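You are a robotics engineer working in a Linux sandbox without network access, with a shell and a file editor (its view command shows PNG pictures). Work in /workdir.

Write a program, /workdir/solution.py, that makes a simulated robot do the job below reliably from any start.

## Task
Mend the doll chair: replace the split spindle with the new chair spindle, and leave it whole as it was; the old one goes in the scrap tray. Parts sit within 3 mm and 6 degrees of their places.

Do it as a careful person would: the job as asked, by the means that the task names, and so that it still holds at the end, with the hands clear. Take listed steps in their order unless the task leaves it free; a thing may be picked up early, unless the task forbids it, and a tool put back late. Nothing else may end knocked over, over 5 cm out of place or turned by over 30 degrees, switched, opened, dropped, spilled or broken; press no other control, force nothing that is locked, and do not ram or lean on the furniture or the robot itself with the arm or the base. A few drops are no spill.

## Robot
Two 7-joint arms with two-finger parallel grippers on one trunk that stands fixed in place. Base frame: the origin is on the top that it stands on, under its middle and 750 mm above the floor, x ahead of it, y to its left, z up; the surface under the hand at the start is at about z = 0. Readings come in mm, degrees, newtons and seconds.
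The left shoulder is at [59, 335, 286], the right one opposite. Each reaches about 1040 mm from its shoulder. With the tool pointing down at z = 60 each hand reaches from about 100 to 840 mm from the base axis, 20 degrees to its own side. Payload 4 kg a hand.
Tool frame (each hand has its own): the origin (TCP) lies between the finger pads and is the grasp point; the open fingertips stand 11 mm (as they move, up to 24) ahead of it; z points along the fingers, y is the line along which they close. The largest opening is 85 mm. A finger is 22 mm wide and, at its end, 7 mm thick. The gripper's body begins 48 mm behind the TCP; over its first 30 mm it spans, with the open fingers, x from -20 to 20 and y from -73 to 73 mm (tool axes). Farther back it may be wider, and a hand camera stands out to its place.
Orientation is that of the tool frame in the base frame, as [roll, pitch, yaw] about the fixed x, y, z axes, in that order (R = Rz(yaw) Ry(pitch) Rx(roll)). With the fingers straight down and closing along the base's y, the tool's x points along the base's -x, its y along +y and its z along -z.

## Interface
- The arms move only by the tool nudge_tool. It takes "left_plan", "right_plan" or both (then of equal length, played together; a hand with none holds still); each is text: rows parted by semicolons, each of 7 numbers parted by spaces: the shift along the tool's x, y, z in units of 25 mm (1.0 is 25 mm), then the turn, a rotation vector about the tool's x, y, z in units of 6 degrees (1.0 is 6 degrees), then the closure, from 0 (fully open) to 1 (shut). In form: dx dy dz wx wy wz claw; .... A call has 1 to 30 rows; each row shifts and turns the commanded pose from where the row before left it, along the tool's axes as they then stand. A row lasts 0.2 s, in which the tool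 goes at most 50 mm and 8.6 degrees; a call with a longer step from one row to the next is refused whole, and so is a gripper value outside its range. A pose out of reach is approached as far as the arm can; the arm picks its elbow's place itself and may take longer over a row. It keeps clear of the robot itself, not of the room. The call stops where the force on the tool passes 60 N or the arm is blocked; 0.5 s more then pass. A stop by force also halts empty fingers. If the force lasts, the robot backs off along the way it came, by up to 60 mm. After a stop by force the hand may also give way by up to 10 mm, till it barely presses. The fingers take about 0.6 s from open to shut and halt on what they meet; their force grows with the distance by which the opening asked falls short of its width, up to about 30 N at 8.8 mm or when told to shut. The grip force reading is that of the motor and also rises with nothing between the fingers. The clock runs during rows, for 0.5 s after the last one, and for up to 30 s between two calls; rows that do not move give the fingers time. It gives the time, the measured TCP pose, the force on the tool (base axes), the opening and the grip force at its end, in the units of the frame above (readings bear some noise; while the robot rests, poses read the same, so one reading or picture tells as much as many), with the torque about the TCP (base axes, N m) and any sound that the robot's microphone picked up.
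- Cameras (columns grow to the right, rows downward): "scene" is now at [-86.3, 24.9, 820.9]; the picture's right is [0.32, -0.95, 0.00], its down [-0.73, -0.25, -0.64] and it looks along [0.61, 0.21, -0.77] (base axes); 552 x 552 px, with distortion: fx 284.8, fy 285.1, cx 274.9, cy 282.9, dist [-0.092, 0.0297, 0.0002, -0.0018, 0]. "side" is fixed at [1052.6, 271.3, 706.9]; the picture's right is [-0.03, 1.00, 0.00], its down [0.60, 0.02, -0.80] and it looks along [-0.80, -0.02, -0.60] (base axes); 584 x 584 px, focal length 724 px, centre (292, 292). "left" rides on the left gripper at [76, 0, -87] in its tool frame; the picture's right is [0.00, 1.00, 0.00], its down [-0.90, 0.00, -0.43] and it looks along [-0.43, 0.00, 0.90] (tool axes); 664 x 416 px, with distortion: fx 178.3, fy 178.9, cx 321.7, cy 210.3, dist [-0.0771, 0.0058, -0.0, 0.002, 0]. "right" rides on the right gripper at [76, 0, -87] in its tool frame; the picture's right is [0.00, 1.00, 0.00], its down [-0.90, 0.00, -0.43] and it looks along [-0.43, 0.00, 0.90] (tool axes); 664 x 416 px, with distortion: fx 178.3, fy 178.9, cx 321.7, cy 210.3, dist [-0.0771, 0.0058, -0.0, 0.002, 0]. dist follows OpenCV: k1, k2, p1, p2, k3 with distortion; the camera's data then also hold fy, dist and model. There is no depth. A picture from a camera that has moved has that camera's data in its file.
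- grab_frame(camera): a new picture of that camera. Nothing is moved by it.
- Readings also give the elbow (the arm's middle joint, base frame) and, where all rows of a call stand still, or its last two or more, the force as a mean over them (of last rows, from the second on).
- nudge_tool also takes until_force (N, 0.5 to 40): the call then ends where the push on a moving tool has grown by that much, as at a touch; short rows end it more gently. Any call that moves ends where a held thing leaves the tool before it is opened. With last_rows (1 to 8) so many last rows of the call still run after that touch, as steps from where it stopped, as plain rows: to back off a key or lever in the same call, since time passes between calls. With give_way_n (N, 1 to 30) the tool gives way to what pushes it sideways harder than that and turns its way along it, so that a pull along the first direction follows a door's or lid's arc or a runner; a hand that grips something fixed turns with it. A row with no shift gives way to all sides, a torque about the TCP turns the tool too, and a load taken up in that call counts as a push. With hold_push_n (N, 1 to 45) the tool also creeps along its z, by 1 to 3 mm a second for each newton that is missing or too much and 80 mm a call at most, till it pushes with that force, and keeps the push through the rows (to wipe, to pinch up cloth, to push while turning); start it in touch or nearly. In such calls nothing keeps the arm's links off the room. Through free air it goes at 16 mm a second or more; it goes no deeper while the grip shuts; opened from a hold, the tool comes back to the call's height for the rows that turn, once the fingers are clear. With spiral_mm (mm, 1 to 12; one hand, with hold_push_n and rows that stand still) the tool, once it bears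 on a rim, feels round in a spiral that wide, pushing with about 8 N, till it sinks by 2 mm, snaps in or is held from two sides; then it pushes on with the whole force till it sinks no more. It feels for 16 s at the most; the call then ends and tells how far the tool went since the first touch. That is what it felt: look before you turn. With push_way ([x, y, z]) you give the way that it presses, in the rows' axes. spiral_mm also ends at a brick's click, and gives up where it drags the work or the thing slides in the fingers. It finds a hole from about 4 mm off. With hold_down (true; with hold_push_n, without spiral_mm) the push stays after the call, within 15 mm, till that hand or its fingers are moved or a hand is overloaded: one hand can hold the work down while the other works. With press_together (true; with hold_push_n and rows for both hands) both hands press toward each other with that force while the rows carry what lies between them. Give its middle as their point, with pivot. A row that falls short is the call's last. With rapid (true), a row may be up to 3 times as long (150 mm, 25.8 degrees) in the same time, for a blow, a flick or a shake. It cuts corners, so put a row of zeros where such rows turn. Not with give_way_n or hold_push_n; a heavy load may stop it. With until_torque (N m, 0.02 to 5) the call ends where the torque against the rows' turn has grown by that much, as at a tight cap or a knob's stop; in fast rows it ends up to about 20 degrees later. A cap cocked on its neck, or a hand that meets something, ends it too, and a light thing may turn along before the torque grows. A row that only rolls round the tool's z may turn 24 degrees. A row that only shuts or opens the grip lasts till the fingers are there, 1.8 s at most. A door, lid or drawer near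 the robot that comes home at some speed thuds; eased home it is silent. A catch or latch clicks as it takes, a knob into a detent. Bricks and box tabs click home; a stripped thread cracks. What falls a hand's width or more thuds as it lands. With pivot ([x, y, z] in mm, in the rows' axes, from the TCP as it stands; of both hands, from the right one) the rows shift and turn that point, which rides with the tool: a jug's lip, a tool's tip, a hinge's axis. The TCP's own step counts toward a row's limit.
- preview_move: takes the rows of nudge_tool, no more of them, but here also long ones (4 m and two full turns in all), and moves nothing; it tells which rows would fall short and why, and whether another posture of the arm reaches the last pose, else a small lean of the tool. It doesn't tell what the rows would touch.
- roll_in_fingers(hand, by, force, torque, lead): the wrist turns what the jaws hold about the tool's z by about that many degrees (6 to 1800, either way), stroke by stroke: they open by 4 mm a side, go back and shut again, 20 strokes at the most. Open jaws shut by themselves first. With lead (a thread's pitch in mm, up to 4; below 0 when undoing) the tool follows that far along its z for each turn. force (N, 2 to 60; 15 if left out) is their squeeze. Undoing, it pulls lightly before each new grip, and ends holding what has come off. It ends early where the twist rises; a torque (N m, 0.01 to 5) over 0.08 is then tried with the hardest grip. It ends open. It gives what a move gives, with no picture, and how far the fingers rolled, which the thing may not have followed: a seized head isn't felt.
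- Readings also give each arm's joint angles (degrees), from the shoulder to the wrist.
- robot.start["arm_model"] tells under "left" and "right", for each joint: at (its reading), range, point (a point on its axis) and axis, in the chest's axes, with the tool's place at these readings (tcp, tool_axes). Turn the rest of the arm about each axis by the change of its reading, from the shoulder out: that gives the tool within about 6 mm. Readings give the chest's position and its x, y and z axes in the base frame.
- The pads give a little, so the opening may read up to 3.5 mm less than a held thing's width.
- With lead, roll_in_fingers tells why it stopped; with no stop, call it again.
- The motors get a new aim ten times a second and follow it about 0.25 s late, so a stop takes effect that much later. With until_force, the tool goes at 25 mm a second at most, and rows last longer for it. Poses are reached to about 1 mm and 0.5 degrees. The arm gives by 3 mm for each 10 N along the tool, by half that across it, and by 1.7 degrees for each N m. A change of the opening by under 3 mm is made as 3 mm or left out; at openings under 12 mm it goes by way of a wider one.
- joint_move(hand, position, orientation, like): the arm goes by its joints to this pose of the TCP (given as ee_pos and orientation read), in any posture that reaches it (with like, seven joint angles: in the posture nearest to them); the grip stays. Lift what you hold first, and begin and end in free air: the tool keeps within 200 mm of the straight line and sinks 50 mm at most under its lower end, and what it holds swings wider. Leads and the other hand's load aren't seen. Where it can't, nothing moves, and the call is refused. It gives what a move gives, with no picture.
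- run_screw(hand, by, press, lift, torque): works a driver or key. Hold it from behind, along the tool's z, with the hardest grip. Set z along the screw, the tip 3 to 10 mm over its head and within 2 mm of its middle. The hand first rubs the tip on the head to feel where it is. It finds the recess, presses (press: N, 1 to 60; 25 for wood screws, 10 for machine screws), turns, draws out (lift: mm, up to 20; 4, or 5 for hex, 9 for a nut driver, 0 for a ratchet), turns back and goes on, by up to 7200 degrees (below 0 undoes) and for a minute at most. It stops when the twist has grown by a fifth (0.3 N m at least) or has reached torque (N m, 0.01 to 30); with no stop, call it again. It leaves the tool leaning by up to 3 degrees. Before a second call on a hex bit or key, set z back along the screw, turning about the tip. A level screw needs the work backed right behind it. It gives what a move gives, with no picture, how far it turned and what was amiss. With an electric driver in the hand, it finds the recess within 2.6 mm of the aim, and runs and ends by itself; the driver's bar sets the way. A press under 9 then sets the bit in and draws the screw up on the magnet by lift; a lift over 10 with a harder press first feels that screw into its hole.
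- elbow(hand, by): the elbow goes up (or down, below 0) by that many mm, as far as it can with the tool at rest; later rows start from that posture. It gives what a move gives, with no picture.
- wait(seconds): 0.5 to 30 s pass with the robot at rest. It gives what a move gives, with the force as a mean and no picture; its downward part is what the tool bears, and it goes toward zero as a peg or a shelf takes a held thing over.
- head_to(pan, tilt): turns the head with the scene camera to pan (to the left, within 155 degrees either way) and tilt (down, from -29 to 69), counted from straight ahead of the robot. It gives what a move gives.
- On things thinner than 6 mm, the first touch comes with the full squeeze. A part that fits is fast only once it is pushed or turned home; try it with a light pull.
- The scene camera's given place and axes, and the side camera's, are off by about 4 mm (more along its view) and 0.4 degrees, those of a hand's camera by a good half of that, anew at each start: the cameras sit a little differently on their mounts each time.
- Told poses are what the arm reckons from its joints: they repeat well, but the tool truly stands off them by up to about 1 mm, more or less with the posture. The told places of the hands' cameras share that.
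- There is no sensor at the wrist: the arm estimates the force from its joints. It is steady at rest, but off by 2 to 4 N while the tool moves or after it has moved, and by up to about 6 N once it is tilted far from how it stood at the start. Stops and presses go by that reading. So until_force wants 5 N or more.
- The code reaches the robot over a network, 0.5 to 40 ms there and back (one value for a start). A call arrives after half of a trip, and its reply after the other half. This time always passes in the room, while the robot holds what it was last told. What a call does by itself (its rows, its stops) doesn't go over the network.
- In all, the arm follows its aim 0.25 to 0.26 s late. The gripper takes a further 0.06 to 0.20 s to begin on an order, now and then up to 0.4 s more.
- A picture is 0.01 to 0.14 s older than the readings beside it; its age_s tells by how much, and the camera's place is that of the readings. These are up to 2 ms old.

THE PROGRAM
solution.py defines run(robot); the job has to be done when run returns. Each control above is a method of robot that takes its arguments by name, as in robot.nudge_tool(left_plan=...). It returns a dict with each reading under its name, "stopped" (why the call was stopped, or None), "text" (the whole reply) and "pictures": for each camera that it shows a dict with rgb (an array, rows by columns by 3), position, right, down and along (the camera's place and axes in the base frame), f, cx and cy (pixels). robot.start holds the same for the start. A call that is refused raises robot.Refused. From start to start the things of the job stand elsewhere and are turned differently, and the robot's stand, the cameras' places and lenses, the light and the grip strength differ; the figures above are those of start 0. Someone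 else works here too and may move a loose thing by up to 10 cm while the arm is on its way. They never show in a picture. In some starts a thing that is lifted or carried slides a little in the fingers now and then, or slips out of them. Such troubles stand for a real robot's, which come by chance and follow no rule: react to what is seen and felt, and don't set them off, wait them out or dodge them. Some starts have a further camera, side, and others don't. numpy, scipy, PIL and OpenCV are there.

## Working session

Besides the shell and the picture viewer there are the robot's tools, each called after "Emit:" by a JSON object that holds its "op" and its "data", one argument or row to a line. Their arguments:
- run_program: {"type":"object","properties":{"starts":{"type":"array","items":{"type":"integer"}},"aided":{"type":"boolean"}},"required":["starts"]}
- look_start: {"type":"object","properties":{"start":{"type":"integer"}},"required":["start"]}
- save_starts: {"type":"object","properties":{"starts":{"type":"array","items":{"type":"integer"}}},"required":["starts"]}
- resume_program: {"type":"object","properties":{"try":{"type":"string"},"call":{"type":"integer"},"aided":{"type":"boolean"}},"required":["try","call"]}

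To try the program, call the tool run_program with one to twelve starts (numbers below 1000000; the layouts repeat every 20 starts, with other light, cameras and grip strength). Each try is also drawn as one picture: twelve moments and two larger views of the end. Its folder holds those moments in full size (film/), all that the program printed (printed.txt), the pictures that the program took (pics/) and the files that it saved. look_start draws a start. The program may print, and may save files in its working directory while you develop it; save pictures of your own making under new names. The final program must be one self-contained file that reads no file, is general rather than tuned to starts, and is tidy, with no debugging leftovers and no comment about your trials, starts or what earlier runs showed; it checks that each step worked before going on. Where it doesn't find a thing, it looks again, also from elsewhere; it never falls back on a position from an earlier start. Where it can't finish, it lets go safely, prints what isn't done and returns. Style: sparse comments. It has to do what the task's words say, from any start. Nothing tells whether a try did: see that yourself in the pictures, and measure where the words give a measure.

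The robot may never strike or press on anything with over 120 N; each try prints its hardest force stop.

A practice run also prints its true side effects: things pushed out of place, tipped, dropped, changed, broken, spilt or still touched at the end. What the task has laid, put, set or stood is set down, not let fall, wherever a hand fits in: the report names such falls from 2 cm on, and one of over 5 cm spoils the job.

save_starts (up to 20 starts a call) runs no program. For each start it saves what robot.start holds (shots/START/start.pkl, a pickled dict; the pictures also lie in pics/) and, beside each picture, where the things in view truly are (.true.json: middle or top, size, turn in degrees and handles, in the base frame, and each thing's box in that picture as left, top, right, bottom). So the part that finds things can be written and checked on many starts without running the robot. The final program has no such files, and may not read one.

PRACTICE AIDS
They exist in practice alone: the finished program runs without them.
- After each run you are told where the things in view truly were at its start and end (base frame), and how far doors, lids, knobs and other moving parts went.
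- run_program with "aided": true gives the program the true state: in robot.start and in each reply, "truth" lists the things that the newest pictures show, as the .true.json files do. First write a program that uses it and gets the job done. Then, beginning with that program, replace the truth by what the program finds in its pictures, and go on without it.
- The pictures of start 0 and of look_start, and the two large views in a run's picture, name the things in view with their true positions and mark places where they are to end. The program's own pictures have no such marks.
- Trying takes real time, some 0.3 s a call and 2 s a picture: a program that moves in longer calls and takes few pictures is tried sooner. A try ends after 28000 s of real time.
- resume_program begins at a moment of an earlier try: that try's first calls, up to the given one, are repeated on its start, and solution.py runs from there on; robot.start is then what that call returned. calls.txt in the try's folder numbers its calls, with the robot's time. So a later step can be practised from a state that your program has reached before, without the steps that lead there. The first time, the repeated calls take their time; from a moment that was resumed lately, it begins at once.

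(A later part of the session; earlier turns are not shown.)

```bash
cd /workdir/dev; cat 50_scene.py
```

```text
SURE = 0.25  # the support at which a thing counts as seen
RIGHT_REST = Pose([400, -190, 430], aimed(20))
WORK_AREA = SHOULDERS["left"] * [1, 1, 0] + 400 * flat(22)


class Scene:
    """The robot, the things of the job as last measured, and the ways of measuring them."""

    def __init__(self, robot):
        self.robot, self.readings = robot, dict(robot.start)
        self.left, self.right = (Arm(robot, side, self.readings) for side in ("left", "right"))
        self.mount, self.table = Pose(), None
        self.chair = chair = Thing("chair", (SEAT, upright(0, -50, 95.5)),
                                   *[(POST, upright(u, 0, 173)) for u in (-60, 60)],
                                   *[(SPINDLE, upright(u, 0, 154)) for u in (-30, 30)])
        self.tray = Thing("scrap tray", (TRAY, upright(0, 0, 15)))
        self.holder = Thing("spindle holder", (HOLDER, upright(0, 0, 10)), (HOLDER_TOP, upright(0, 0, 19.2)))
        self.chair.lost = self.tray.lost = self.holder.lost = True

        self.finials = []
        for side in (-1, 1):
            peg = Site(chair, (side * 60, 0, 242.5), ALL_ROUND, depth=12)
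            park = Site(chair, (side * 45, -71, SEAT_TOP + 11.5), ALL_ROUND, tolerance=(8, 8, 6))
            self.finials.append(Part("finial", FINIAL, 20, 38, FINIAL_GRASPS, peg, peg, park))
            self.finials[-1].fast = True
        top = Site(chair, (0, 0, 218), ALL_ROUND[:1], depth=38, hover=12)
        park = Site(chair, (0, -102, SEAT_TOP + 13), ALL_ROUND[:1], tolerance=(12, 8, 6), hover=30)
        self.rail = Part("crest rail", RAIL, 20, 36, RAIL_GRASPS, top, top, park)
        self.socket = Site(chair, (0, 0, 154), [spin("z", yaw) for yaw in range(30, 360, 60)], depth=12)
        laid = [spin("z", yaw + skew) @ spin("y", 84) @ spin("z", roll)
                for yaw in (90, -90) for skew in (0, 12, -12) for roll in (0, 180)]
        scrap = Site(self.tray, (0, 0, 20), laid, tolerance=(36, 30, 15), hover=100)
        stand = Site(self.holder, (0, 0, 71), ALL_ROUND, depth=12)
        self.split = Part("split spindle", SPLIT, 12, 20, SPLIT_GRASPS, self.socket, scrap, scrap)
        self.new = Part("new spindle", SPINDLE, 12, 22, NEW_GRASPS, stand, self.socket, stand)
        self.parts = [*self.finials, self.rail, self.split, self.new]

    @property
    def things(self):
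        """All whose place is known."""
        every = [self.chair, self.tray, self.holder, *self.parts]
        return [thing for thing in every if not any(other.lost and thing.rides(other) for other in every)]

    @property
    def held(self):
        return next((part for part in self.parts if part.carrier is self.left), None)

    def bodies(self, but=None):
        return [body for thing in self.things if thing is not self.held and not thing.rides(but)
                for body in thing.bodies()]

    def room(self, but=None, arm=None):
        """A function that tells how far spheres keep from the table, the things and the given arm."""
        bodies = self.bodies(but) + [(LEGS, self.chair.pose @ upright(0, -50, 44))] * (not self.chair.lost)
        bodies = [(shape, pose.inv()) for shape, pose in bodies]
        others = arm.balls() if arm else None

        def free(balls):
            points = balls[:, :3]
            nearest = np.min([points[:, 2]] + [shape.distance(into(points)) for shape, into in bodies], 0)
            return min(np.min(nearest - balls[:, 3]), clearance(balls, others) if arm else np.inf)
        return free

    def go(self, goal):
        """Take the left hand, with what it holds, to a pose."""
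        left, room = self.left, self.room(arm=self.right)
        cargo = placed(self.held.local, self.held.shape.balls()) if self.held else np.zeros((0, 4))
        if angle(left.aim.R[:, 2], goal.R[:, 2]) > 20:
            left.travel(left.within_reach(left.aim, (400, 430)), room, cargo)
            left.swing(left.within_reach(goal, (400, 430)))
        left.travel(goal, room, cargo)

    def look(self):
        self.readings.update(self.robot.wait(seconds=0.5))
        self.check_grip()
        picture = self.robot.grab_frame(camera="left")["pictures"]["left"]
        view = View(picture, (self.left.pose, self.left.opening), self.right.balls(), self.mount)
        view.balance(self.table, self.bodies())
        self.table = view.table
        return view

    def check_grip(self):
        part = self.held
        if part and self.left.opening < part.width / 2:
            part.put(part.pose)
            part.lost = True
            raise Trouble(f"the {part.name} slipped out of the fingers")

    def spread(self, thing):
        """How far a thing may have strayed since it was last measured."""
        if thing is self.held:
            return np.array([2.0, 1.0, 2.0, 1.0, 2.5, 0.5])
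        if thing in self.parts and thing.site and thing.site.depth:
            return np.array([0.7, 0.7, 0.3, 0.5, 0.5, 0.2])
        return sliding(thing.pose, 4.0)

    def confirm(self, *things):
        """Measure things in a new picture; search for any that isn't where it was."""
        views = [self.look()]
        before = [thing.local for thing in things]
        fit(views, self.things, {thing: self.spread(thing) for thing in things}, (4, 2.5, 1.5))
        for thing, local in zip(things, before):
            if thing is self.held:
                self.measure_held(views, local)
            elif support(views, self.things, thing) < SURE:
                thing.local = local
                self.find(thing, list(views))
                if self.left.pose.gap(views[0].grip[0])[0] > 5:
                    break

    def measure_held(self, views, local):
        """Try whether the held part has slid or swung further than a plain fit follows."""
        part = self.held
        tries = [(support(views, self.things, part) + 0.06, part.local)]
        slides = [Pose([x, 0, z]) for x, z in ((5, 0), (-5, 0), (0, 6))]
        for slip in slides + [Pose(R=spin("y", pitch)) for pitch in (-8, -4, 4, 8)]:
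            part.local = slip @ local
            fit(views, self.things, {part: self.spread(part)}, (3, 1.5))
            tries.append((support(views, self.things, part), part.local))
        part.local = max(tries, key=lambda entry: entry[0])[1]

    def vantages(self, middle, height):
        """Go to one place after another from which the table round middle is seen, and look."""
        left = self.left
        for aside, out in (-22, 0), (22, 0), (0, 130), (0, -130), (-55, 0), (55, 0):
            heading = np.clip(left.heading(middle) + aside, -40, 120)
            radius = norm((middle - left.shoulder)[:2]) - 70 + out
            spot = Pose(left.shoulder + max(radius, 150) * flat(heading), aimed(heading, 10))
            spot = left.within_reach(spot, [height])
            if clearance(left.balls(spot, WIDEST), self.right.balls()) > 15:
                self.go(spot)
                yield self.look()

    def guesses(self, views, thing, middle, reach):
        """Poses worth a closer check, each with what the thing would rest on."""
        if thing not in self.parts:
            thing.put(Pose())
            bodies = [body for other in self.things if other.rides(thing) for body in other.bodies()]
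            step = 3 if thing is self.holder else 4
            return [(pose, None) for pose in sweep(views, bodies, self.bodies(thing), middle, reach, step, 4)]
        found = [(site.pose(), site.carrier) for site in set(thing.sites) if site.depth
                 and not any(other.site is site for other in self.parts if other is not thing)]
        tops = [(None, 0.0, Pose(middle), [reach, reach]),
                (self.chair, SEAT_TOP, self.chair.pose @ upright(0, -50), SEAT.half[:2]),
                (self.tray, TRAY_FLOOR, self.tray.pose, TRAY.half[:2])]
        room = self.room(but=thing)
        for carrier, floor, centre, half in tops:
            for rest in thing.rests(floor):
                for spot in sweep(views, [(thing.shape, rest)], self.bodies(thing), centre.p, max(half), 2.5, 4):
                    pose = spot @ rest
                    if not thing.shape.round and abs(wrap(pose.yaw - self.chair.pose.yaw)) > 90:
                        pose = pose @ upright(0, 0, 0, 180)
                    if (np.all(np.abs(centre.inv()(pose.p)[:2]) < half) and room(np.r_[pose.p, 0][None]) > 3
                            and all(norm(pose.p - mirage) > 10 for mirage in thing.mirages)):
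                        found.append((pose, carrier))
        return found

    def detect(self, views, thing, middle, reach):
        """Put a thing where the pictures bear it out best. Tells whether they do so well enough."""
        before = thing.carrier, thing.local, thing.lost
        guesses = [(thing.pose, thing.carrier)] * (not thing.lost)
        bonus = [0.08] * len(guesses)
        thing.lost, tries = False, []
        for pose, carrier in guesses + self.guesses(views, thing, middle, reach):
            thing.put(pose, carrier)
            fit(views, self.things, {thing: sliding(pose, 8.0)}, (4, 3, 2, 1.5))
            tries.append((support(views, self.things, thing) + sum(bonus), carrier, thing.local))
            bonus = []
        score, thing.carrier, thing.local = max(tries, key=lambda entry: entry[0], default=(0, None, None))
        if score < SURE:
            thing.carrier, thing.local, thing.lost = before
        elif thing in self.parts:
            thing.site = next((site for site in thing.sites if site.holds(thing.pose)), None)
        return score >= SURE

    def find(self, thing, views, middle=None):
        """Search in the given pictures, then in more from other places, nearby first."""
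        reach = 500 if middle is not None else 250 if thing.lost else 140
        middle = thing.pose.p if middle is None else middle
        if views and self.detect(views, thing, middle, reach):
            return
        for count, view in enumerate(self.vantages(middle, 380 if thing in self.parts else 470)):
            views.append(view)
            if count and self.detect(views, thing, middle, min(reach + 80 * (count - 1), 500)):
                return
        raise Trouble(f"the {thing.name} was not found")

    def survey(self):
        """Find the chair, the camera's true seat on the hand, the tray and the new spindle."""
        left, chair = self.left, self.chair
        self.right.claw = 1.0
        self.right.move(RIGHT_REST)
        self.chair.lost = self.tray.lost = self.holder.lost = True
        views = []
        self.find(chair, views, WORK_AREA)
        left.grip(40)
        for turn in (110, 0, -110):
            heading = left.heading(chair.pose.p) + turn
            self.go(left.within_reach(Pose(chair.pose([0, -20, 0]) - 45 * flat(heading), aimed(heading)), [320]))
            views.append(self.look())
        fit(views, self.things, {chair: sliding(chair.pose, 10)}, (8, 5, 3, 2, 1.5, 1.5), np.repeat([2.0, 0.3], 3))
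        if min(support([view], self.things, chair) for view in views[-3:]) < SURE:
            raise Trouble("the pictures of the chair don't agree")
        self.mount = views[0].told.inv() @ views[0].camera
        self.spot_split(views)
        for thing in self.tray, self.holder:
            self.find(thing, views, WORK_AREA)

    def spot_split(self, views):
        """The split spindle is the darkest of the three."""
        places, lightness = (-30, 0, 30), []
        for u in places:
            points = self.chair.pose([[u, 0, z] for z in range(120, 190, 4)])
            others = [body for body in self.bodies() if norm(body[1].p - self.chair.pose([u, 0, 154])) > 10]
            tones = [view.sample(view.tone, view.project(points[view.sees(points, others)])) - view.table
                     for view in views]
            lightness.append(np.vstack(tones).mean() if any(map(len, tones)) else np.inf)
        split = places[np.argmin(lightness)]
        self.chair.pieces[3:] = [(SPINDLE, upright(u, 0, 154)) for u in places if u != split]
        self.socket.point = (split, 0, 154)
        self.split.local = Pose(self.socket.point)
```

```bash
cd /workdir/dev; cat 60_job.py 90_dev.py
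```

```text
class Job(Scene):
    def merit(self, tool, part, room, rise):
        """How good a tool pose is for gripping or letting go; below 0 it touches or is out of reach."""
        slack = min(self.left.slack(pose) for pose in (tool, backed(tool, BACK), tool.moved(rise * UP)))
        if slack < -5:
            return 20 * slack
        free = room(placed(tool, hand_balls(part.opening)))
        ends = room(placed(tool, finger_ends(part.opening)))
        faults = min(free, 0) + min(slack, 0) + min(ends - 1, 0)
        return 10 + min(free, 20) + min(slack, 40) / 2 + 20 * faults - self.left.aim.gap(tool)[1] / 40

    def best_stance(self, part, stances, grasp, rise):
        room = self.room(but=part, arm=self.right)
        return max(((self.merit(stance @ grasp, part, room, rise), stance) for stance in stances),
                   key=lambda entry: entry[0])

    def approach(self, aim, *things):
        """Go to the pose that aim() gives, measure things from there and make up for the difference."""
        goal = aim()
        stops = [goal]
        height = CHAIR_TOP + 20 + (self.held.local.p[2] + self.held.shape.half[2] if self.held else 25)
        if things[0] is self.chair and goal.lean < 20 and norm((goal.p - self.left.aim.p)[:2]) > 140:
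            stops.insert(0, Pose([*goal.p[:2], max(height, goal.p[2] + 20)], goal.R))
        for stop in stops:
            self.go(stop)
            self.confirm(*things)
            distance, turn = aim().gap(goal)
            if distance > 15 or turn > 12:
                raise Trouble(f"the {things[-1].name} or what bears it has moved")
        if self.left.aim.gap(goal)[0] > 5:
            self.go(aim())

    def seize(self, part, stance, grasp):
        """Close the fingers on a part."""
        left, site = self.left, part.site
        part.put(stance, part.carrier)
        left.grip(part.opening)
        self.approach(lambda: backed(part.pose @ grasp, BACK), *filter(None, (part.carrier, part)))
        if part.site is not site:
            raise Trouble(f"the {part.name} is not where it was")
        tool = part.pose @ grasp
        left.settle(backed(tool, BACK - 8), 1.0)
        if not left.feel(tool, 9, 4) or left.pose.gap(tool)[0] < 3:
            left.settle(tool)
            left.grip(0)
            if abs(left.opening - part.width) < 3:
                part.carrier, part.local, part.site = left, grasp.inv(), None
                return
            if left.opening < 3 and not site:
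                part.mirages.append(part.pose.p)
                part.lost = True
            left.grip(part.opening)
        left.move(backed(left.pose, BACK), 20)
        raise Trouble(f"the {part.name} could not be gripped")

    def release(self, part, site, pose):
        self.left.grip(part.opening)
        part.put(pose, site.carrier)
        part.site = site
        self.left.move(backed(self.left.aim, BACK), 20)

    def take(self, part, site):
        """Grip a part in a way that also suits the site it goes to, and lift it clear."""
        options = []
        for grasp, flaw in part.grasps:
            here, stance = self.best_stance(part, part.stances(), grasp, part.rise)
            there, _ = self.best_stance(part, map(site.pose, site.stances), grasp, site.depth + site.hover)
            options.append((here + there + 3 * min(here, there, 0) - flaw, min(here, there), stance, grasp))
        _, merit, stance, grasp = max(options, key=lambda entry: entry[0])
        if merit < -40:
            raise Trouble(f"the {part.name} lies where it can't be taken")
        was = part.site
        self.seize(part, stance, grasp)
        start, lying = self.left.aim, part.pose
        stuck = self.left.feel(start.moved(part.rise * UP), 12, 4)
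        self.check_grip()
        if stuck and was:
            self.left.feel(start, 8, 2)
            self.release(part, was, lying)
            raise Trouble(f"the {part.name} is stuck")
        self.confirm(part)

    def put(self, part, site):
        """Set the held part down at a site, feeling round for the hole if it has one."""
        left, hover = self.left, site.depth + site.hover
        stance = self.best_stance(part, map(site.pose, site.stances), part.local.inv(), hover)[1]
        place = site.carrier.pose.inv() @ stance

        def aim():
            return site.carrier.pose @ place @ part.local.inv()

        self.approach(lambda: aim().moved(hover * UP), site.carrier, part)
        goal, above = aim(), site.depth + (30 if site.carrier is self.tray else 6)
        left.move(goal.moved(hover * UP))
        for peck in PECKS if site.depth else PECKS[:1]:
            tool = goal.moved(spin("z", goal.yaw) @ [*peck, 0])
            left.settle(tool.moved(above * UP), 0.4 if site.depth else 1.0)
            left.feel(tool.moved(-3 * UP), 7, 1.5 if above > 20 else 1.0)
            self.check_grip()
            if left.pose.p[2] - goal.p[2] < site.tolerance[2]:
                break
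            left.move(left.pose.moved((goal.p[2] + above - left.pose.p[2]) * UP), 10)
        else:
            raise Trouble(f"the {part.name} does not go into its place")
        if part in self.finials and site is part.home:
            self.snap(part)
        self.release(part, site, site.carrier.pose @ place)
        self.confirm(site.carrier, part)

    def snap(self, finial):
        """Push the held finial home on its peg."""
        left = self.left
        start = left.pose
        for force in (20, 35):
            if "snap" in left.heard:
                break
            left.feel(start.moved(-force * 0.8 * UP), force, 1.0)
        finial.fast = "snap" in left.heard
        left.move(left.pose.moved(0.5 * UP))

    @contextlib.contextmanager
    def hand_on_chair(self, finials):
        """Bring the right hand onto the chair and away again. Gives stances to take the finials in."""
        left, right, chair = self.left, self.right, self.chair
        heading = left.heading(chair.pose.p)
        aside = chair.pose.p - 70 * flat(heading) + 50 * flat(heading + 90)
        self.go(left.within_reach(Pose(aside, aimed(heading)), [340]))
        for hold, stances in plan_hold(left, right, chair.pose, self.room(), finials)[:12]:
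            near = backed(hold.moved(40 * UP), 110)
            way = [Pose([*backed(near, 40).p[:2], max(340, near.p[2])], hold.R), near, hold.moved(25 * UP)]
            if right.can_pass(*way, hold):
                break
        else:
            raise Trouble("the right hand can't reach the chair")
        planned, passed = chair.pose, [RIGHT_REST]
        try:
            for stop in way:
                if stop is way[-1]:
                    self.confirm(chair)
                    if max(chair.pose.gap(planned)) > 4:
                        raise Trouble("the chair has moved")
                right.move(stop)
                passed.append(stop)
            right.settle(hold.moved(4 * UP), 1.0)
            yield [planned.inv() @ stance for stance in stances]
        finally:
            right.strain(passed.pop(), 10)
            for stop in reversed(passed):
                right.move(stop)

    def press(self, force, unloaded):
        """Sink the right hand till it pushes that hard. Its aim goes inward, as the arm gives outward."""
        right = self.right
        for _ in range(10):
            if (right.force - unloaded)[2] > force:
                return
            right.strain(right.aim.moved(-5 * UP - 1.2 * flat(right.heading(right.aim.p))), 1.5)
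        raise Trouble("the right hand does not bear on the chair")

    def loosen(self):
        """Pop the finials while the chair is held down. The last one stays in the hand."""
        left, finials = self.left, [finial for finial in self.finials if finial.fast]
        with self.hand_on_chair(finials) as stances:
            unloaded = self.right.force
            self.press(15, unloaded)
            for finial, stance in zip(finials, stances):
                self.seize(finial, self.chair.pose @ stance, FINIAL_GRASPS[0][0])
                start = left.aim
                for lift in range(2, 20, 2):
                    if lift == 10:
                        self.press(30, unloaded)
                    left.strain(start.moved(lift * UP), 1.0)
                    if "pop" in left.heard:
                        finial.fast = False
                        break
                if finial is finials[-1] and not finial.fast:
                    left.move(start.moved(38 * UP), 10)
                    break
                left.strain(start.moved((0 if finial.fast else 1.5) * UP), 2.0)
                self.release(finial, finial.home, (self.chair.pose @ stance).moved(1.5 * UP))
                if finial.fast:
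                    raise Trouble("a finial does not come off")

    def next_move(self):
        """The part to move next and where to, or None when all are in place."""
        finials = sorted(self.finials, key=lambda finial: finial is not self.held)
        if self.new.site is self.socket:
            moves = [(part, part.home) for part in (self.split, self.rail, *finials)]
        else:
            moves = [(part, part.park) for part in (*finials, self.rail, self.split)] + [(self.new, self.socket)]
        for part, site in moves:
            if part.site is not site or (part in finials and site is part.home and not part.fast):
                return part, part.park if part in finials and part.local.lean > 25 else site
        return None

    def step(self, part, site):
        if part.lost:
            self.left.grip(40)
            self.find(part, [])
        elif part is self.held:
            self.put(part, site)
        elif part.site is site:
            grasp = FINIAL_GRASPS[0][0]
            stance = self.best_stance(part, part.stances(), grasp, 0)[1]
            self.seize(part, stance, grasp)
            self.snap(part)
            self.release(part, site, stance)
            if not part.fast:
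                raise Trouble("a finial does not snap on")
        elif any(finial.fast for finial in self.finials) and site is part.park and part is not self.split:
            self.loosen()
        else:
            self.take(part, site)

    def inspect(self):
        """Look the finished chair over from the front or the back."""
        left, chair = self.left, self.chair.pose
        spots = [Pose(chair([0, 0, 300]) + 45 * flat(chair.yaw + side), aimed(chair.yaw + side + turn))
                 for side in (90, -90) for turn in (0, 45, -45)]
        self.go(max(spots, key=lambda spot: min(left.slack(spot), 20)))
        self.confirm(self.chair, self.rail, *self.finials, self.new)

    def mend(self):
        """Work till all is in place or too much has gone wrong."""
        surveyed, troubles = False, 0
        for _ in range(80):
            try:
                if not surveyed:
                    self.survey()
                    surveyed = True
                elif move := self.next_move():
                    self.step(*move)
                else:
                    self.inspect()
                    if not self.next_move():
                        return
            except (Trouble, self.robot.Refused) as trouble:
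                print("Trouble:", trouble)
                troubles += 1
                if troubles > 12:
                    return
                with contextlib.suppress(Trouble):
                    self.check_grip()

    def withdraw(self):
        """Set down whatever is still held, and lift the hands clear."""
        left, part = self.left, self.held
        with contextlib.suppress(Trouble, self.robot.Refused):
            if part:
                self.put(part, part.park)
        with contextlib.suppress(Trouble, self.robot.Refused):
            if self.held:
                left.feel(left.aim.moved(-left.aim.p[2] * UP), 7, 3)
                left.grip(part.opening)
                part.put(part.pose)
                left.move(backed(left.aim, BACK), 20)
            self.go(left.within_reach(left.aim, [400]))

    def report(self):
        for part in self.parts:
            if part.site is not part.home:
                print(f"Not done: the {part.name} is not in its place.")
            elif part in self.finials and not part.fast:
                print("Not done: a finial is not snapped on.")


def run(robot):
    job = Job(robot)
    job.mend()
    job.withdraw()
    job.report()


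import pickle, builtins, time, traceback
_print = builtins.print
def log(*a):
    with open('log.txt', 'a') as f: _print(*a, file=f)
def print(*a):
    _print(*a); log('!!', *a)
np.set_printoptions(precision=1, suppress=True, linewidth=200)
TRUE = {'finial': 'walnut finial', 'new spindle': 'chair spindle', 'chair': 'doll chair'}
class Spy:
    def __init__(self, robot):
        self.r, self.start, self.Refused, self.truth, self.pic, self.n = robot, robot.start, robot.Refused, [], None, 0
    def __getattr__(self, name):
        def call(**k):
            self.n += 1
            try: r = getattr(self.r, name)(**k)
            except self.Refused as e:
                log('      # refused', name, e); raise
            if name == 'grab_frame': self.truth, self.pic = r.get('truth') or [], r['pictures']['left']
            else:
                tail = [x for x in r['text'].split('\n') if not re.match(r'(t:|left_|right_|chest|head pan|left joints|right joints|stops so|every row)', x)]
                if tail: log('      #', self.n, r.get('t'), name[:5], ' | '.join(tail).replace('the force on the tool changed by as much as was asked', 'touch').split('; the commanded')[0][:200])
            return r
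        return call
class Dev(Job):
    shots = []
    def state(self):
        every = [self.chair, self.tray, self.holder, *self.parts]
        return [(t.local.p, t.local.R, 'left' if t.carrier is self.left else every.index(t.carrier) if t.carrier else None, t.lost,
                 t.sites.index(t.site) if getattr(t, 'site', None) else None) for t in every]
    def look(self):
        v = super().look()
        self.shots.append(dict(tag=self.tag, pic=self.robot.pic, truth=self.robot.truth, state=self.state(), mount=(self.mount.p, self.mount.R), table=v.table, n=self.robot.n,
                               readings={k: x for k, x in self.readings.items() if k.startswith(('left', 'right'))}))
        self.view = v
        return v
    def error(self, t):
        p = t.pose([0, -50, 122] if t is self.chair else [0, 0, 15] if t is self.tray else [0, 0, 10] if t is self.holder else [0, 0, 0])
        c = [np.array(x['centre']) - p for x in self.robot.truth if x['name'] == TRUE.get(t.name, t.name) and 'centre' in x]
        return min(c, key=norm) if c else ''
    def confirm(self, *things):
        before = [t.pose if t is not self.held else t.local for t in things]; self.tag = 'confirm ' + ','.join(t.name for t in things)
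        k = len(self.shots)
        try: super().confirm(*things)
        finally:
            if len(self.shots) > k:
                self.shots[k]['after'] = self.state(); self.shots[k]['things'] = [[self.chair, self.tray, self.holder, *self.parts].index(t) for t in things]
                log('   ', k, *[f"{t.name[:5]}{'*' * (t is self.held)} s{support([self.view], self.things, t):.2f} d{'%.1f/%.1f' % b.gap(t.pose if t is not self.held else t.local)} e{self.error(t)}" for t, b in zip(things, before)])
    def detect(self, views, thing, *a):
        t0 = time.process_time(); ok = super().detect(views, thing, *a)
        log('  ? detect', thing.name, len(views), ok, ok and round(support(views, self.things, thing), 2), thing.pose.p, round(thing.pose.lean), 'e', self.error(thing), f'{time.process_time() - t0:.0f}s')
        return ok
    def step(self, part, site):
        log('step', self.robot.n, self.readings['t'], part.name, 'held' * (part is self.held), '->', site.point, 'w', self.left.opening, np.round(self.readings['left_joint angles']).astype(int))
        super().step(part, site)
    def press(self, force, unloaded):
        super().press(force, unloaded); log('  press', self.right.force - unloaded, self.right.pose.p)
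def run(robot):
    job = Dev(Spy(robot)); job.tag = 'survey'
    try:
        hook(job); job.mend(); job.withdraw(); job.report()
    except Exception:
        log(traceback.format_exc()); raise
    finally:
        log('end', job.robot.n, job.readings['t'], 'cpu', round(time.process_time()), 'mount', job.mount.p); pickle.dump(job.shots, open('shots.pkl', 'wb'))
def hook(job): pass
```

```bash
cd /workdir/runs; cat 021_start22/log.txt | cut -c1-220; echo ======; cat 021_start24/log.txt | cut -c1-220 | head -60
```

```text
  ? detect chair 2 True 0.5 [426.9 453.5   0. ] 0 e [0.2 2.7 0. ] 6s
  ? detect scrap tray 5 True 0.84 [597.8 243.5   0. ] 0 e [1.2 1.5 0. ] 2s
  ? detect spindle holder 5 True 0.55 [585.2 582.1   0. ] 0 e [1.8 0.9 0. ] 10s
step 19 36.6 finial  -> (-45, -71, 114.5) w 39.7 [-17  16   9  85  -2  79 118]
    5 chair s0.74 d0.3/0.0 e[0.6 1.3 0. ]
  press [ 0.   0.1 17.5] [490.1 443.2 122.5]
    6 chair s0.62 d0.4/0.1 e[ 1.5  0.9 -1. ] finia s0.43 d0.1/0.1 e[1.5 0.6 0.5]
      # 47 84.5 nudge heard: pop
    7 chair s0.63 d0.5/0.0 e[ 1.8  1.4 -1. ] finia s0.60 d0.7/0.0 e[1.5 1.1 0.5]
      # 60 99.5 nudge heard: pop
step 65 108.6 finial held -> (45, -71, 114.5) w 20.8 [ -8  15  25  92  -6  74 -59]
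    8 chair s0.80 d0.8/0.1 e[1.1 0.6 0. ] finia* s0.33 d1.8/1.4 e[1.9 1.1 1. ]
    9 chair s0.74 d0.1/0.1 e[1.1 0.7 0. ] finia s0.64 d1.6/0.0 e[1.4 0.4 0.5]
step 77 122.0 finial  -> (-45, -71, 114.5) w 38.0 [-12  29  14  96  -8  56 -19]
    10 chair s0.60 d0.3/0.0 e[0.8 0.8 0. ] finia s0.53 d0.3/0.0 e[ 1.   0.3 -0. ]
    11 finia* s0.36 d1.5/1.4 e[1.8 1.  1.1]
step 88 134.5 finial held -> (-45, -71, 114.5) w 20.8 [  0  10  12  99  -2  71 -35]
    12 chair s0.60 d0.3/0.1 e[1.1 0.5 0. ] finia* s0.33 d0.6/0.4 e[2.7 1.9 1.9]
    13 chair s0.57 d0.1/0.0 e[1.  0.7 0. ] finia s0.61 d2.0/0.0 e[ 1.6 -0.1  0.5]
step 102 149.2 crest rail  -> (0, -102, 116.0) w 38.0 [ -2  26  12 100  -5  53 -32]
    14 chair s0.67 d0.6/0.1 e[0.9 1.4 0. ] crest s0.76 d0.7/0.2 e[1.6 0.7 0. ]
    15 crest* s0.77 d0.9/0.2 e[1.7 0.5 0.4]
step 116 165.5 crest rail held -> (0, -102, 116.0) w 19.9 [ -1  12  22  97  -5  72 -68]
    16 chair s0.50 d0.3/0.2 e[1.  0.9 0. ] crest* s0.77 d0.5/0.2 e[ 1.2  0.8 -0.1]
    17 chair s0.54 d0.2/0.1 e[1.2 1.  0. ] crest s0.80 d0.5/0.2 e[1.6 1.  0. ]
step 128 179.4 split spindle  -> (0, 0, 20) w 35.9 [ -3  32  20  91 -12  60 -67]
    18 chair s0.41 d1.1/0.3 e[0.1 1.1 0. ] split s0.69 d1.3/0.4 e[-0.1  0.8  0. ]
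    19 split* s0.46 d2.3/0.3 e[-0.9  0.6  1.4]
step 144 200.6 split spindle held -> (0, 0, 20) w 12.0 [-50   5   2 139 -77  43 -51]
    20 scrap s0.86 d1.8/0.0 e[ 0.7 -0.1  0. ] split* s0.26 d0.8/0.9 e[0.2 0.  1.2]
  ? detect split spindle 1 True 0.22 [598.3 247.7  20.1] 84 e [ 1.7 -1.7 -8.1] 1s
    21 scrap s0.56 d0.7/0.0 e[0.9 0.5 0. ] split s0.22 d2.6/0.1 e[ 1.7 -1.7 -8.1]
step 159 231.7 new spindle  -> (0, 0, 154) w 20.8 [-22  51  -3  87 -40  59 129]
      # 163 239.5 nudge left hand out of reach, approached as far as the arm can: row 3 (row 3: joint 6 at its end (1 is at the shoulder); short by 14.0 mm and 0.0 degrees)
!! Trouble: the left arm stopped: a pose was out of reach
step 163 239.5 new spindle  -> (0, 0, 154) w 20.8 [-26  43   2  19  -1 118 110]
      # 164 240.4 nudge left hand out of reach, approached as far as the arm can: row 1 (row 1: joint 6 at its end (1 is at the shoulder); short by 12.0 mm and 0.0 degrees)
!! Trouble: the left arm stopped: a pose was out of reach
step 164 240.4 new spindle  -> (0, 0, 154) w 20.8 [-26  44   2  18  -1 118 110]
      # 165 241.3 nudge left hand out of reach, approached as far as the arm can: row 1 (row 1: joint 6 at its end (1 is at the shoulder); short by 10.0 mm and 0.0 degrees)
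!! Trouble: the left arm stopped: a pose was out of reach
step 165 241.3 new spindle  -> (0, 0, 154) w 20.8 [-25  44   2  17  -1 118 110]
      # 166 242.2 nudge left hand out of reach, approached as far as the arm can: row 1 (row 1: joint 6 at its end (1 is at the shoulder); short by 8.0 mm and 1.0 degrees)
!! Trouble: the left arm stopped: a pose was out of reach
step 166 242.2 new spindle  -> (0, 0, 154) w 20.4 [-25  45   2  17  -1 118 110]
    22 spind s0.48 d0.6/0.2 e[1.3 0.5 0. ] new s s0.35 d0.6/0.2 e[ 1.4  0.4 -0. ]
    23 new s* s0.27 d0.6/0.4 e[ 0.5  1.1 -0.2]
step 183 259.9 new spindle held -> (0, 0, 154) w 12.0 [-27  44  -3  69   2  67 109]
    24 chair s0.47 d0.7/0.0 e[0.8 1.  0. ] new s* s0.20 d0.4/1.0 e[ 0.2  1.  -0.9]
    25 chair s0.46 d0.2/0.2 e[1.1 0.9 0. ] new s* s0.18 d1.2/0.8 e[ 1.4  0.8 -2.5]
      # 193 274.5 nudge stopped in row 20 (left hand): touch
    26 chair s0.42 d0.4/0.0 e[0.8 0.6 0. ] new s s0.32 d0.7/0.1 e[ 0.5 -0.3 -0. ]
step 197 277.5 crest rail  -> (0, 0, 218) w 21.6 [-17  14   0 100   2  66  74]
    27 chair s0.35 d0.2/0.1 e[0.9 0.7 0. ] crest s0.74 d0.2/0.2 e[1.3 0.9 0. ]
    28 crest* s0.65 d0.6/0.4 e[1.7 0.4 0. ]
step 209 292.4 crest rail held -> (0, 0, 218) w 19.9 [-20  30  -7  89   4  61 100]
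    29 chair s0.80 d0.2/0.0 e[0.7 0.8 0. ] crest* s0.66 d0.4/0.4 e[ 0.4 -0.  -0.1]
      # 221 309.1 nudge stopped in row 2 (left hand): touch
    30 chair s0.67 d0.5/0.3 e[1.2 0.8 0. ] crest s0.67 d0.5/0.3 e[1.1 0.4 0.1]
step 225 312.3 finial  -> (-60, 0, 242.5) w 35.9 [-25  13  -7  97   1  70 104]
    31 chair s0.42 d0.5/0.1 e[1.6 0.5 0. ] finia s0.50 d0.6/0.1 e[2.  0.4 0.5]
    32 finia* s0.18 d1.6/0.9 e[ 2.2 -0.4  1.3]
step 239 328.0 finial held -> (-60, 0, 242.5) w 20.8 [-13  28  -2  99   1  52  52]
    33 chair s0.44 d0.8/0.0 e[1.  0.9 0. ] finia* s0.25 d0.7/0.5 e[ 2.  -0.9  1.2]
      # 250 340.9 nudge stopped in row 12 (left hand): touch
      # 255 346.5 nudge stopped in row 11 (left hand): touch
      # 261 352.9 nudge stopped in row 12 (left hand): touch
      # 265 357.7 nudge stopped in row 11 (left hand): touch
      # 271 366.2 nudge stopped in row 22 (left hand): touch
      # 272 369.5 nudge heard: snap | stopped in row 14 (left hand): touch
    34 chair s0.49 d0.8/0.1 e[ 0.7 -0.3  0. ] finia s0.62 d1.2/0.1 e[1.6 0.1 0.5]
step 277 373.2 finial  -> (60, 0, 242.5) w 38.0 [-14   9  -3  97   0  73  53]
    35 chair s0.42 d0.4/0.0 e[ 1.1 -0.3  0. ] finia s0.56 d0.2/0.0 e[1.5 0.3 0.5]
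    36 finia* s0.23 d1.6/1.2 e[ 2.  -0.6  0.5]
step 291 388.3 finial held -> (60, 0, 242.5) w 20.8 [-22  30   0  95  -1  54  64]
    37 chair s0.56 d0.5/0.0 e[0.7 0.1 0. ] finia* s0.27 d0.7/0.5 e[ 1.7 -0.8  1. ]
      # 302 401.4 nudge stopped in row 13 (left hand): touch
      # 308 407.6 nudge stopped in row 11 (left hand): touch
      # 314 414.0 nudge stopped in row 12 (left hand): touch
      # 320 420.4 nudge stopped in row 12 (left hand): touch
      # 326 429.1 nudge stopped in row 22 (left hand): touch
      # 327 433.0 nudge heard: snap | stopped in row 17 (left hand): touch
    38 chair s0.57 d0.6/0.1 e[1.2 0.2 0. ] finia s0.56 d1.0/0.1 e[ 0.8 -0.3  0.5]
  ? detect finial 1 True 0.26 [429.3 393.8 242.5] 0 e [-0.3  2.2  0.5] 1s
  ? detect new spindle 1 True 0.24 [424.8 454.5 154. ] 0 e [ 1.2  1.5 -0. ] 1s
    39 chair s0.37 d0.3/0.1 e[1.2 0.4 0. ] crest s0.74 d0.1/0.1 e[1.1 0.9 0. ] finia s0.26 d2.0/0.1 e[-0.3  2.2  0.5] finia s0.43 d0.6/0.1 e[0.4 0.1 0.4] new s s0.24 d0.8/0.1 e[ 1.2  1.5 -0. ]
end 337 447.1 cpu 37 mount [0.6 0.1 1. ]
======
  ? detect chair 2 True 0.4 [633.2 268.7   0. ] 0 e [-2.9 -3.   0. ] 6s
      # 10 25.8 nudge left hand out of reach, approached as far as the arm can: row 12 (row 12: joint 6 at its end (1 is at the shoulder); short by 41.0 mm and 3.0 degrees)
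!! Trouble: the left arm stopped: a pose was out of reach
  ? detect chair 2 True 0.39 [633.4 268.9   0. ] 0 e [-3.2 -3.2 -0. ] 6s
      # 19 44.6 nudge left hand out of reach, approached as far as the arm can: row 12 (row 12: joint 6 at its end (1 is at the shoulder); short by 41.0 mm and 3.0 degrees)
!! Trouble: the left arm stopped: a pose was out of reach
  ? detect chair 2 True 0.39 [633.3 268.8   0. ] 0 e [-3.1 -3.1  0. ] 5s
      # 28 62.8 nudge left hand out of reach, approached as far as the arm can: row 12 (row 12: joint 6 at its end (1 is at the shoulder); short by 41.0 mm and 3.0 degrees)
!! Trouble: the left arm stopped: a pose was out of reach
  ? detect chair 2 True 0.39 [633.3 268.6   0. ] 0 e [-3. -3.  0.] 5s
      # 37 80.3 nudge left hand out of reach, approached as far as the arm can: row 12 (row 12: joint 6 at its end (1 is at the shoulder); short by 41.0 mm and 3.0 degrees)
!! Trouble: the left arm stopped: a pose was out of reach
  ? detect chair 2 True 0.39 [633.6 268.6   0. ] 0 e [-3.3 -2.9  0. ] 5s
      # 46 97.3 nudge left hand out of reach, approached as far as the arm can: row 12 (row 12: joint 6 at its end (1 is at the shoulder); short by 41.0 mm and 3.0 degrees)
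!! Trouble: the left arm stopped: a pose was out of reach
  ? detect chair 2 True 0.39 [633.4 269.    0. ] 0 e [-3.1 -3.3 -0. ] 5s
      # 55 115.7 nudge left hand out of reach, approached as far as the arm can: row 12 (row 12: joint 6 at its end (1 is at the shoulder); short by 41.0 mm and 3.0 degrees)
!! Trouble: the left arm stopped: a pose was out of reach
  ? detect chair 2 True 0.38 [633.3 268.7   0. ] 0 e [-3.1 -3.   0. ] 5s
      # 64 134.6 nudge left hand out of reach, approached as far as the arm can: row 12 (row 12: joint 6 at its end (1 is at the shoulder); short by 41.0 mm and 3.0 degrees)
!! Trouble: the left arm stopped: a pose was out of reach
  ? detect chair 2 True 0.39 [633.6 268.6   0. ] 0 e [-3.3 -2.9  0. ] 5s
      # 73 152.8 nudge left hand out of reach, approached as far as the arm can: row 12 (row 12: joint 6 at its end (1 is at the shoulder); short by 41.0 mm and 3.0 degrees)
!! Trouble: the left arm stopped: a pose was out of reach
  ? detect chair 2 True 0.39 [633.4 268.7   0. ] 0 e [-3.1 -3.   0. ] 5s
      # 82 170.8 nudge left hand out of reach, approached as far as the arm can: row 12 (row 12: joint 6 at its end (1 is at the shoulder); short by 41.0 mm and 3.0 degrees)
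!! Trouble: the left arm stopped: a pose was out of reach
  ? detect chair 2 True 0.41 [633.  268.8   0. ] 0 e [-2.7 -3.2  0. ] 5s
      # 91 188.5 nudge left hand out of reach, approached as far as the arm can: row 12 (row 12: joint 6 at its end (1 is at the shoulder); short by 29.0 mm and 2.0 degrees)
!! Trouble: the left arm stopped: a pose was out of reach
  ? detect chair 2 True 0.38 [633.4 268.7   0. ] 0 e [-3.1 -3.1  0. ] 5s
      # 100 206.4 nudge left hand out of reach, approached as far as the arm can: row 12 (row 12: joint 6 at its end (1 is at the shoulder); short by 41.0 mm and 3.0 degrees)
!! Trouble: the left arm stopped: a pose was out of reach
  ? detect chair 2 True 0.37 [633.7 268.9   0. ] 0 e [-3.4 -3.2  0. ] 5s
      # 109 224.8 nudge left hand out of reach, approached as far as the arm can: row 12 (row 12: joint 6 at its end (1 is at the shoulder); short by 41.0 mm and 3.0 degrees)
!! Trouble: the left arm stopped: a pose was out of reach
  ? detect chair 2 True 0.39 [633.5 269.    0. ] 0 e [-3.2 -3.3  0. ] 5s
      # 118 242.9 nudge left hand out of reach, approached as far as the arm can: row 11 (row 11: joint 6 at its end (1 is at the shoulder); short by 9.0 mm and 1.0 degrees)
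!! Trouble: the left arm stopped: a pose was out of reach
!! Not done: the split spindle is not in its place.
!! Not done: the new spindle is not in its place.
end 119 244.2 cpu 73 mount [0. 0. 0.]
```

```bash
cd /workdir/runs; cat 021_start28/log.txt | cut -c1-220; cat ../dev/lib.py
```

```text
  ? detect chair 2 True 0.43 [455.5 405.9   0. ] 0 e [3.1 1.6 0. ] 6s
  ? detect scrap tray 5 True 0.75 [571.  128.3   0. ] 0 e [1.  1.7 0. ] 2s
  ? detect spindle holder 5 True 0.43 [623.2 481.5   0. ] 0 e [-0.2  2.5  0. ] 9s
step 19 38.0 finial  -> (-45, -71, 114.5) w 40.4 [-36  20 -30  82  10  80 105]
    5 chair s0.55 d0.2/0.1 e[-0.1  0.8  0. ]
  press [-0.2 -1.5 17.2] [490.8 370.9 126.2]
    6 chair s0.42 d0.4/0.1 e[-0.1  1.  -1. ] finia s0.46 d0.4/0.1 e[-0.   1.4  0.5]
      # 45 84.7 nudge heard: pop
    7 chair s0.52 d0.4/0.1 e[-0.3  0.7 -1. ] finia s0.33 d0.5/0.1 e[-0.9  1.3  0.5]
      # 58 101.2 nudge heard: pop
step 63 109.7 finial held -> (45, -71, 114.5) w 20.8 [-16  20   1  84   0  76 -86]
    8 chair s0.61 d0.6/0.0 e[0.2 1.  0. ] finia* s0.15 d0.7/0.1 e[ 0.1  1.3 -0.4]
      # 70 120.2 nudge stopped in row 10 (left hand): touch
    9 chair s0.51 d0.2/0.2 e[0.3 1.  0. ] finia s0.44 d1.4/0.1 e[-0.8  1.4  0.5]
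step 74 123.5 finial  -> (-45, -71, 114.5) w 38.0 [-20  32 -16  89  10  60 -12]
    10 chair s0.55 d0.7/0.1 e[-0.2  0.8  0. ] finia s0.36 d0.7/0.1 e[-0.1  0.3  0. ]
    11 finia* s0.21 d1.3/0.3 e[ 0.2  1.5 -0.9]
step 85 137.6 finial held -> (-45, -71, 114.5) w 20.8 [-19  11 -18  99   4  70 -13]
    12 chair s0.32 d0.7/0.1 e[0.3 1.4 0. ] finia* s0.13 d0.2/0.1 e[ 0.4  1.6 -0.7]
      # 93 148.9 nudge stopped in row 10 (left hand): touch
    13 chair s0.36 d0.3/0.0 e[0.  1.2 0. ] finia s0.39 d2.0/0.0 e[-1.4  1.9  0.5]
step 97 152.4 crest rail  -> (0, -102, 116.0) w 38.0 [-13  26 -18 100  10  55 -22]
    14 chair s0.58 d0.4/0.0 e[-0.2  0.9  0. ] crest s0.67 d0.1/0.1 e[ 0.4  1.7 -0. ]
    15 crest* s0.59 d0.3/0.3 e[-0.7  1.7 -0.3]
step 112 170.2 crest rail held -> (0, -102, 116.0) w 20.0 [-16  15  -7  93   2  72 -49]
    16 chair s0.30 d0.4/0.3 e[-0.3  1.1  0. ] crest* s0.73 d0.6/0.5 e[ 0.1  1.2 -0.2]
      # 120 180.9 nudge stopped in row 10 (left hand): touch
    17 chair s0.39 d0.1/0.1 e[-0.4  1.2  0. ] crest s0.71 d1.3/0.1 e[-0.7  1.7  0. ]
step 124 184.4 split spindle  -> (0, 0, 20) w 36.4 [ -7  31  -8  90   5  59 -60]
    18 chair s0.45 d0.8/0.1 e[0.4 1.4 0. ] split s0.52 d0.6/0.1 e[ 0.7  2.1 -0. ]
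    19 split* s0.26 d2.1/0.5 e[-1.1  2.4  1.1]
step 139 206.6 split spindle held -> (0, 0, 20) w 12.0 [-44  17   9 134 -77  60 -34]
    20 scrap s0.82 d0.7/0.2 e[1.3 2.3 0. ] split* s0.10 d0.7/0.5 e[0.4 2.1 2.6]
  ? detect split spindle 1 False False [570.  127.6  20. ] 84 e [-0.   2.4 -8. ] 1s
  ? detect split spindle 3 False False [570.  127.6  20. ] 84 e [-0.   2.4 -8. ] 1s
  ? detect split spindle 4 False False [570.  127.6  20. ] 84 e [-0.   2.4 -8. ] 1s
  ? detect split spindle 5 False False [570.  127.6  20. ] 84 e [-0.   2.4 -8. ] 2s
  ? detect split spindle 6 False False [570.  127.6  20. ] 84 e [-0.   2.4 -8. ] 4s
  ? detect split spindle 7 False False [570.  127.6  20. ] 84 e [-0.   2.4 -8. ] 6s
    21 scrap s0.39 d0.7/0.0 e split s0.01 d0.7/0.0 e[-0.   2.4 -8. ]
!! Trouble: the split spindle was not found
step 171 268.9 new spindle  -> (0, 0, 154) w 20.4 [ -9  17  35  76 -12  80  10]
    28 spind s0.42 d0.7/0.3 e[-0.8  2.   0. ] new s s0.33 d0.6/0.3 e[-0.6  2.  -0. ]
    29 new s* s0.25 d1.0/0.6 e[-0.7  1.3  0.9]
step 186 292.2 new spindle held -> (0, 0, 154) w 12.0 [ -1  46  28  70 -21  69  -3]
    30 chair s0.40 d1.0/0.1 e[-0.2  0.7  0. ] new s* s0.15 d0.6/0.4 e[-0.3  1.2  0.2]
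    31 chair s0.40 d0.6/0.2 e[-0.1  1.1  0. ] new s* s0.15 d0.2/0.5 e[0.3 1.7 1. ]
  ? detect new spindle 1 True 0.33 [381.3 366.3   7. ] 90 e [ 61.7  15.7 147. ] 1s
    32 chair s0.39 d0.4/0.1 e[-0.2  0.9  0. ] new s s0.33 d170.8/92.0 e[ 61.7  15.7 147. ]
step 203 315.8 new spindle  -> (0, 0, 154) w 21.6 [12 17 29 99 -8 66 -8]
!! Trouble: the new spindle lies where it can't be taken
step 203 315.8 new spindle  -> (0, 0, 154) w 21.6 [12 17 29 99 -8 66 -8]
!! Trouble: the new spindle lies where it can't be taken
step 203 315.8 new spindle  -> (0, 0, 154) w 21.6 [12 17 29 99 -8 66 -8]
!! Trouble: the new spindle lies where it can't be taken
step 203 315.8 new spindle  -> (0, 0, 154) w 21.6 [12 17 29 99 -8 66 -8]
!! Trouble: the new spindle lies where it can't be taken
step 203 315.8 new spindle  -> (0, 0, 154) w 21.6 [12 17 29 99 -8 66 -8]
!! Trouble: the new spindle lies where it can't be taken
step 203 315.8 new spindle  -> (0, 0, 154) w 21.6 [12 17 29 99 -8 66 -8]
!! Trouble: the new spindle lies where it can't be taken
step 203 315.8 new spindle  -> (0, 0, 154) w 21.6 [12 17 29 99 -8 66 -8]
!! Trouble: the new spindle lies where it can't be taken
step 203 315.8 new spindle  -> (0, 0, 154) w 21.6 [12 17 29 99 -8 66 -8]
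!! Trouble: the new spindle lies where it can't be taken
step 203 315.8 new spindle  -> (0, 0, 154) w 21.6 [12 17 29 99 -8 66 -8]
!! Trouble: the new spindle lies where it can't be taken
step 203 315.8 new spindle  -> (0, 0, 154) w 21.6 [12 17 29 99 -8 66 -8]
!! Trouble: the new spindle lies where it can't be taken
step 203 315.8 new spindle  -> (0, 0, 154) w 21.6 [12 17 29 99 -8 66 -8]
!! Trouble: the new spindle lies where it can't be taken
step 203 315.8 new spindle  -> (0, 0, 154) w 21.6 [12 17 29 99 -8 66 -8]
!! Trouble: the new spindle lies where it can't be taken
!! Not done: the finial is not in its place.
!! Not done: the finial is not in its place.
!! Not done: the crest rail is not in its place.
!! Not done: the new spindle is not in its place.
end 204 318.9 cpu 45 mount [ 0.6 -4.4 -1.7]
import os
for f in('10_geometry.py','20_vision.py','30_motion.py','40_plan.py','50_scene.py','60_job.py','overlay.py','data.py'): exec(open('/workdir/dev/'+f).read())
np.set_printoptions(precision=2,suppress=True,linewidth=200)
RUNS=sorted(glob.glob('/workdir/runs/015_start0')+glob.glob('/workdir/runs/016_*')+glob.glob('/workdir/runs/018_*'))
def shots(run): return pickle.load(open(run+'/shots.pkl','rb'))
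def lab(im,t):
    im=np.ascontiguousarray(im); cv2.putText(im,t,(4,14),0,.5,(255,255,0),1); return im
def track(run):
    """yield (shot, view, dict name->list of (shape,pose)) using the truth"""
    mem={}
    for s in shots(run):
        g={}
        for t in s['truth'] or []: g.setdefault(t['name'],[]).append(t)
        mem.update(g)
        if not all(k in mem for k in('doll chair','chair scrap')): continue
        c=mem['doll chair'][0]; C=upright(*c['centre'][:2],0,c['yaw'])@upright(0,50)
        W={'seat':[(SEAT,C@upright(0,-50,95.5))],'post':[(POST,C@upright(u,0,173)) for u in(-60,60)]}
        def P(t): return Pose(t['centre'],spin('z',t['yaw'])@(spin('y',90) if t.get('tilt',0)>60 else np.eye(3)))
        for n,sh in(('chair spindle',SPINDLE),('split spindle',SPLIT),('crest rail',RAIL),('walnut finial',FINIAL),('spindle holder',HOLDER)):
            W[n]=[(sh,P(t)) for t in g.get(n,[])]
        t=mem['chair scrap'][0]; W['tray']=[(TRAY,upright(*t['top'][:2],15,t['yaw']))]
        R=s['readings']; ra=Arm(None,'right',R)
        v=View(s['pic'],(pose_of(R,'left'),R['left_grip_width']),ra.balls())
        yield s,v,W,C
def view_of(s,mount=None):
    R=s['readings']; return View(s['pic'],(pose_of(R,'left'),R['left_grip_width']),Arm(None,'right',R).balls(),mount)
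def world():
    W={}
    W['chair']=c=Thing('chair',(SEAT,upright(0,-50,95.5)),*[(POST,upright(u,0,173)) for u in(-60,60)],*[(SPINDLE,upright(u,0,154)) for u in(-30,30)])
    W['tray']=Thing('tray',(TRAY,upright(0,0,15))); W['holder']=Thing('holder',(HOLDER,upright(0,0,10)),(HOLDER_TOP,upright(0,0,19.2)))
    for n,sh,car,p in(('split',SPLIT,c,(0,0,154)),('rail',RAIL,c,(0,0,218)),('f0',FINIAL,c,(-60,0,242.5)),('f1',FINIAL,c,(60,0,242.5)),('new',SPINDLE,W['holder'],(0,0,71))):
        W[n]=t=Thing(n,sh); t.carrier,t.local=car,upright(*p)
    return W
def known(W): return [t for t in W.values() if all(x.local is not None for x in W.values() if t.rides(x))]
def true_layout(T):
    g=lambda n:[t for t in T if t['name']==n]
    C,t,h=layout(T); 
    pts=[(C.inv()(x['centre']),x['centre']) for n in('chair spindle','split spindle','walnut finial','crest rail') for x in g(n) if x['centre'][2]>140]
    A=np.array([[30*round(l[0]/30),0] for l,p in pts]+[[0,-50]]); B=np.array([p[:2] for l,p in pts]+[g('doll chair')[0]['centre'][:2]])
    a,b=A-A.mean(0),B-B.mean(0); yaw=np.degrees(np.arctan2((a[:,0]*b[:,1]-a[:,1]*b[:,0]).sum(),(a*b).sum()))
    yaw=C.yaw+np.clip(wrap(yaw-C.yaw),-.5,.5)
    return dict(chair=upright(*(B.mean(0)-spin('z',yaw)[:2,:2]@A.mean(0)),0,yaw),tray=upright(*t.p[:2],0,t.yaw),holder=upright(*h.p[:2],0,h.yaw))
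def show(v,things,chosen,k=5,pad=14,reach=1.5,size=None):
    E=list(evidence(v,things,chosen,reach)); 
    if not E: return np.zeros((50,50,3),np.uint8)
    a=np.vstack([v.project(e[1]) for e in E]); x0,y0=np.maximum(a.min(0)-pad,0).astype(int); x1,y1=(a.max(0)+pad).astype(int)
    if size: k=min(size/(x1-x0),size/(y1-y0))
    im=cv2.resize((v.rgb-12).astype(np.uint8)[y0:y1,x0:x1],None,fx=k,fy=k,interpolation=cv2.INTER_CUBIC)
    for o,P,n,sh,su in E:
        for q,nn,d,w in zip(v.project(P),n,sh,su):
            f=lambda q:tuple(np.round((q-[x0,y0]+.5)*k-.5).astype(int).tolist())
            col=(0,200,0) if w>.5 else (0,0,255) if w>.2 else (255,0,255)
            cv2.circle(im,f(q),1,col,-1); 
            if w>.2: cv2.line(im,f(q),f(q+d*nn),col,1)
    return im
```

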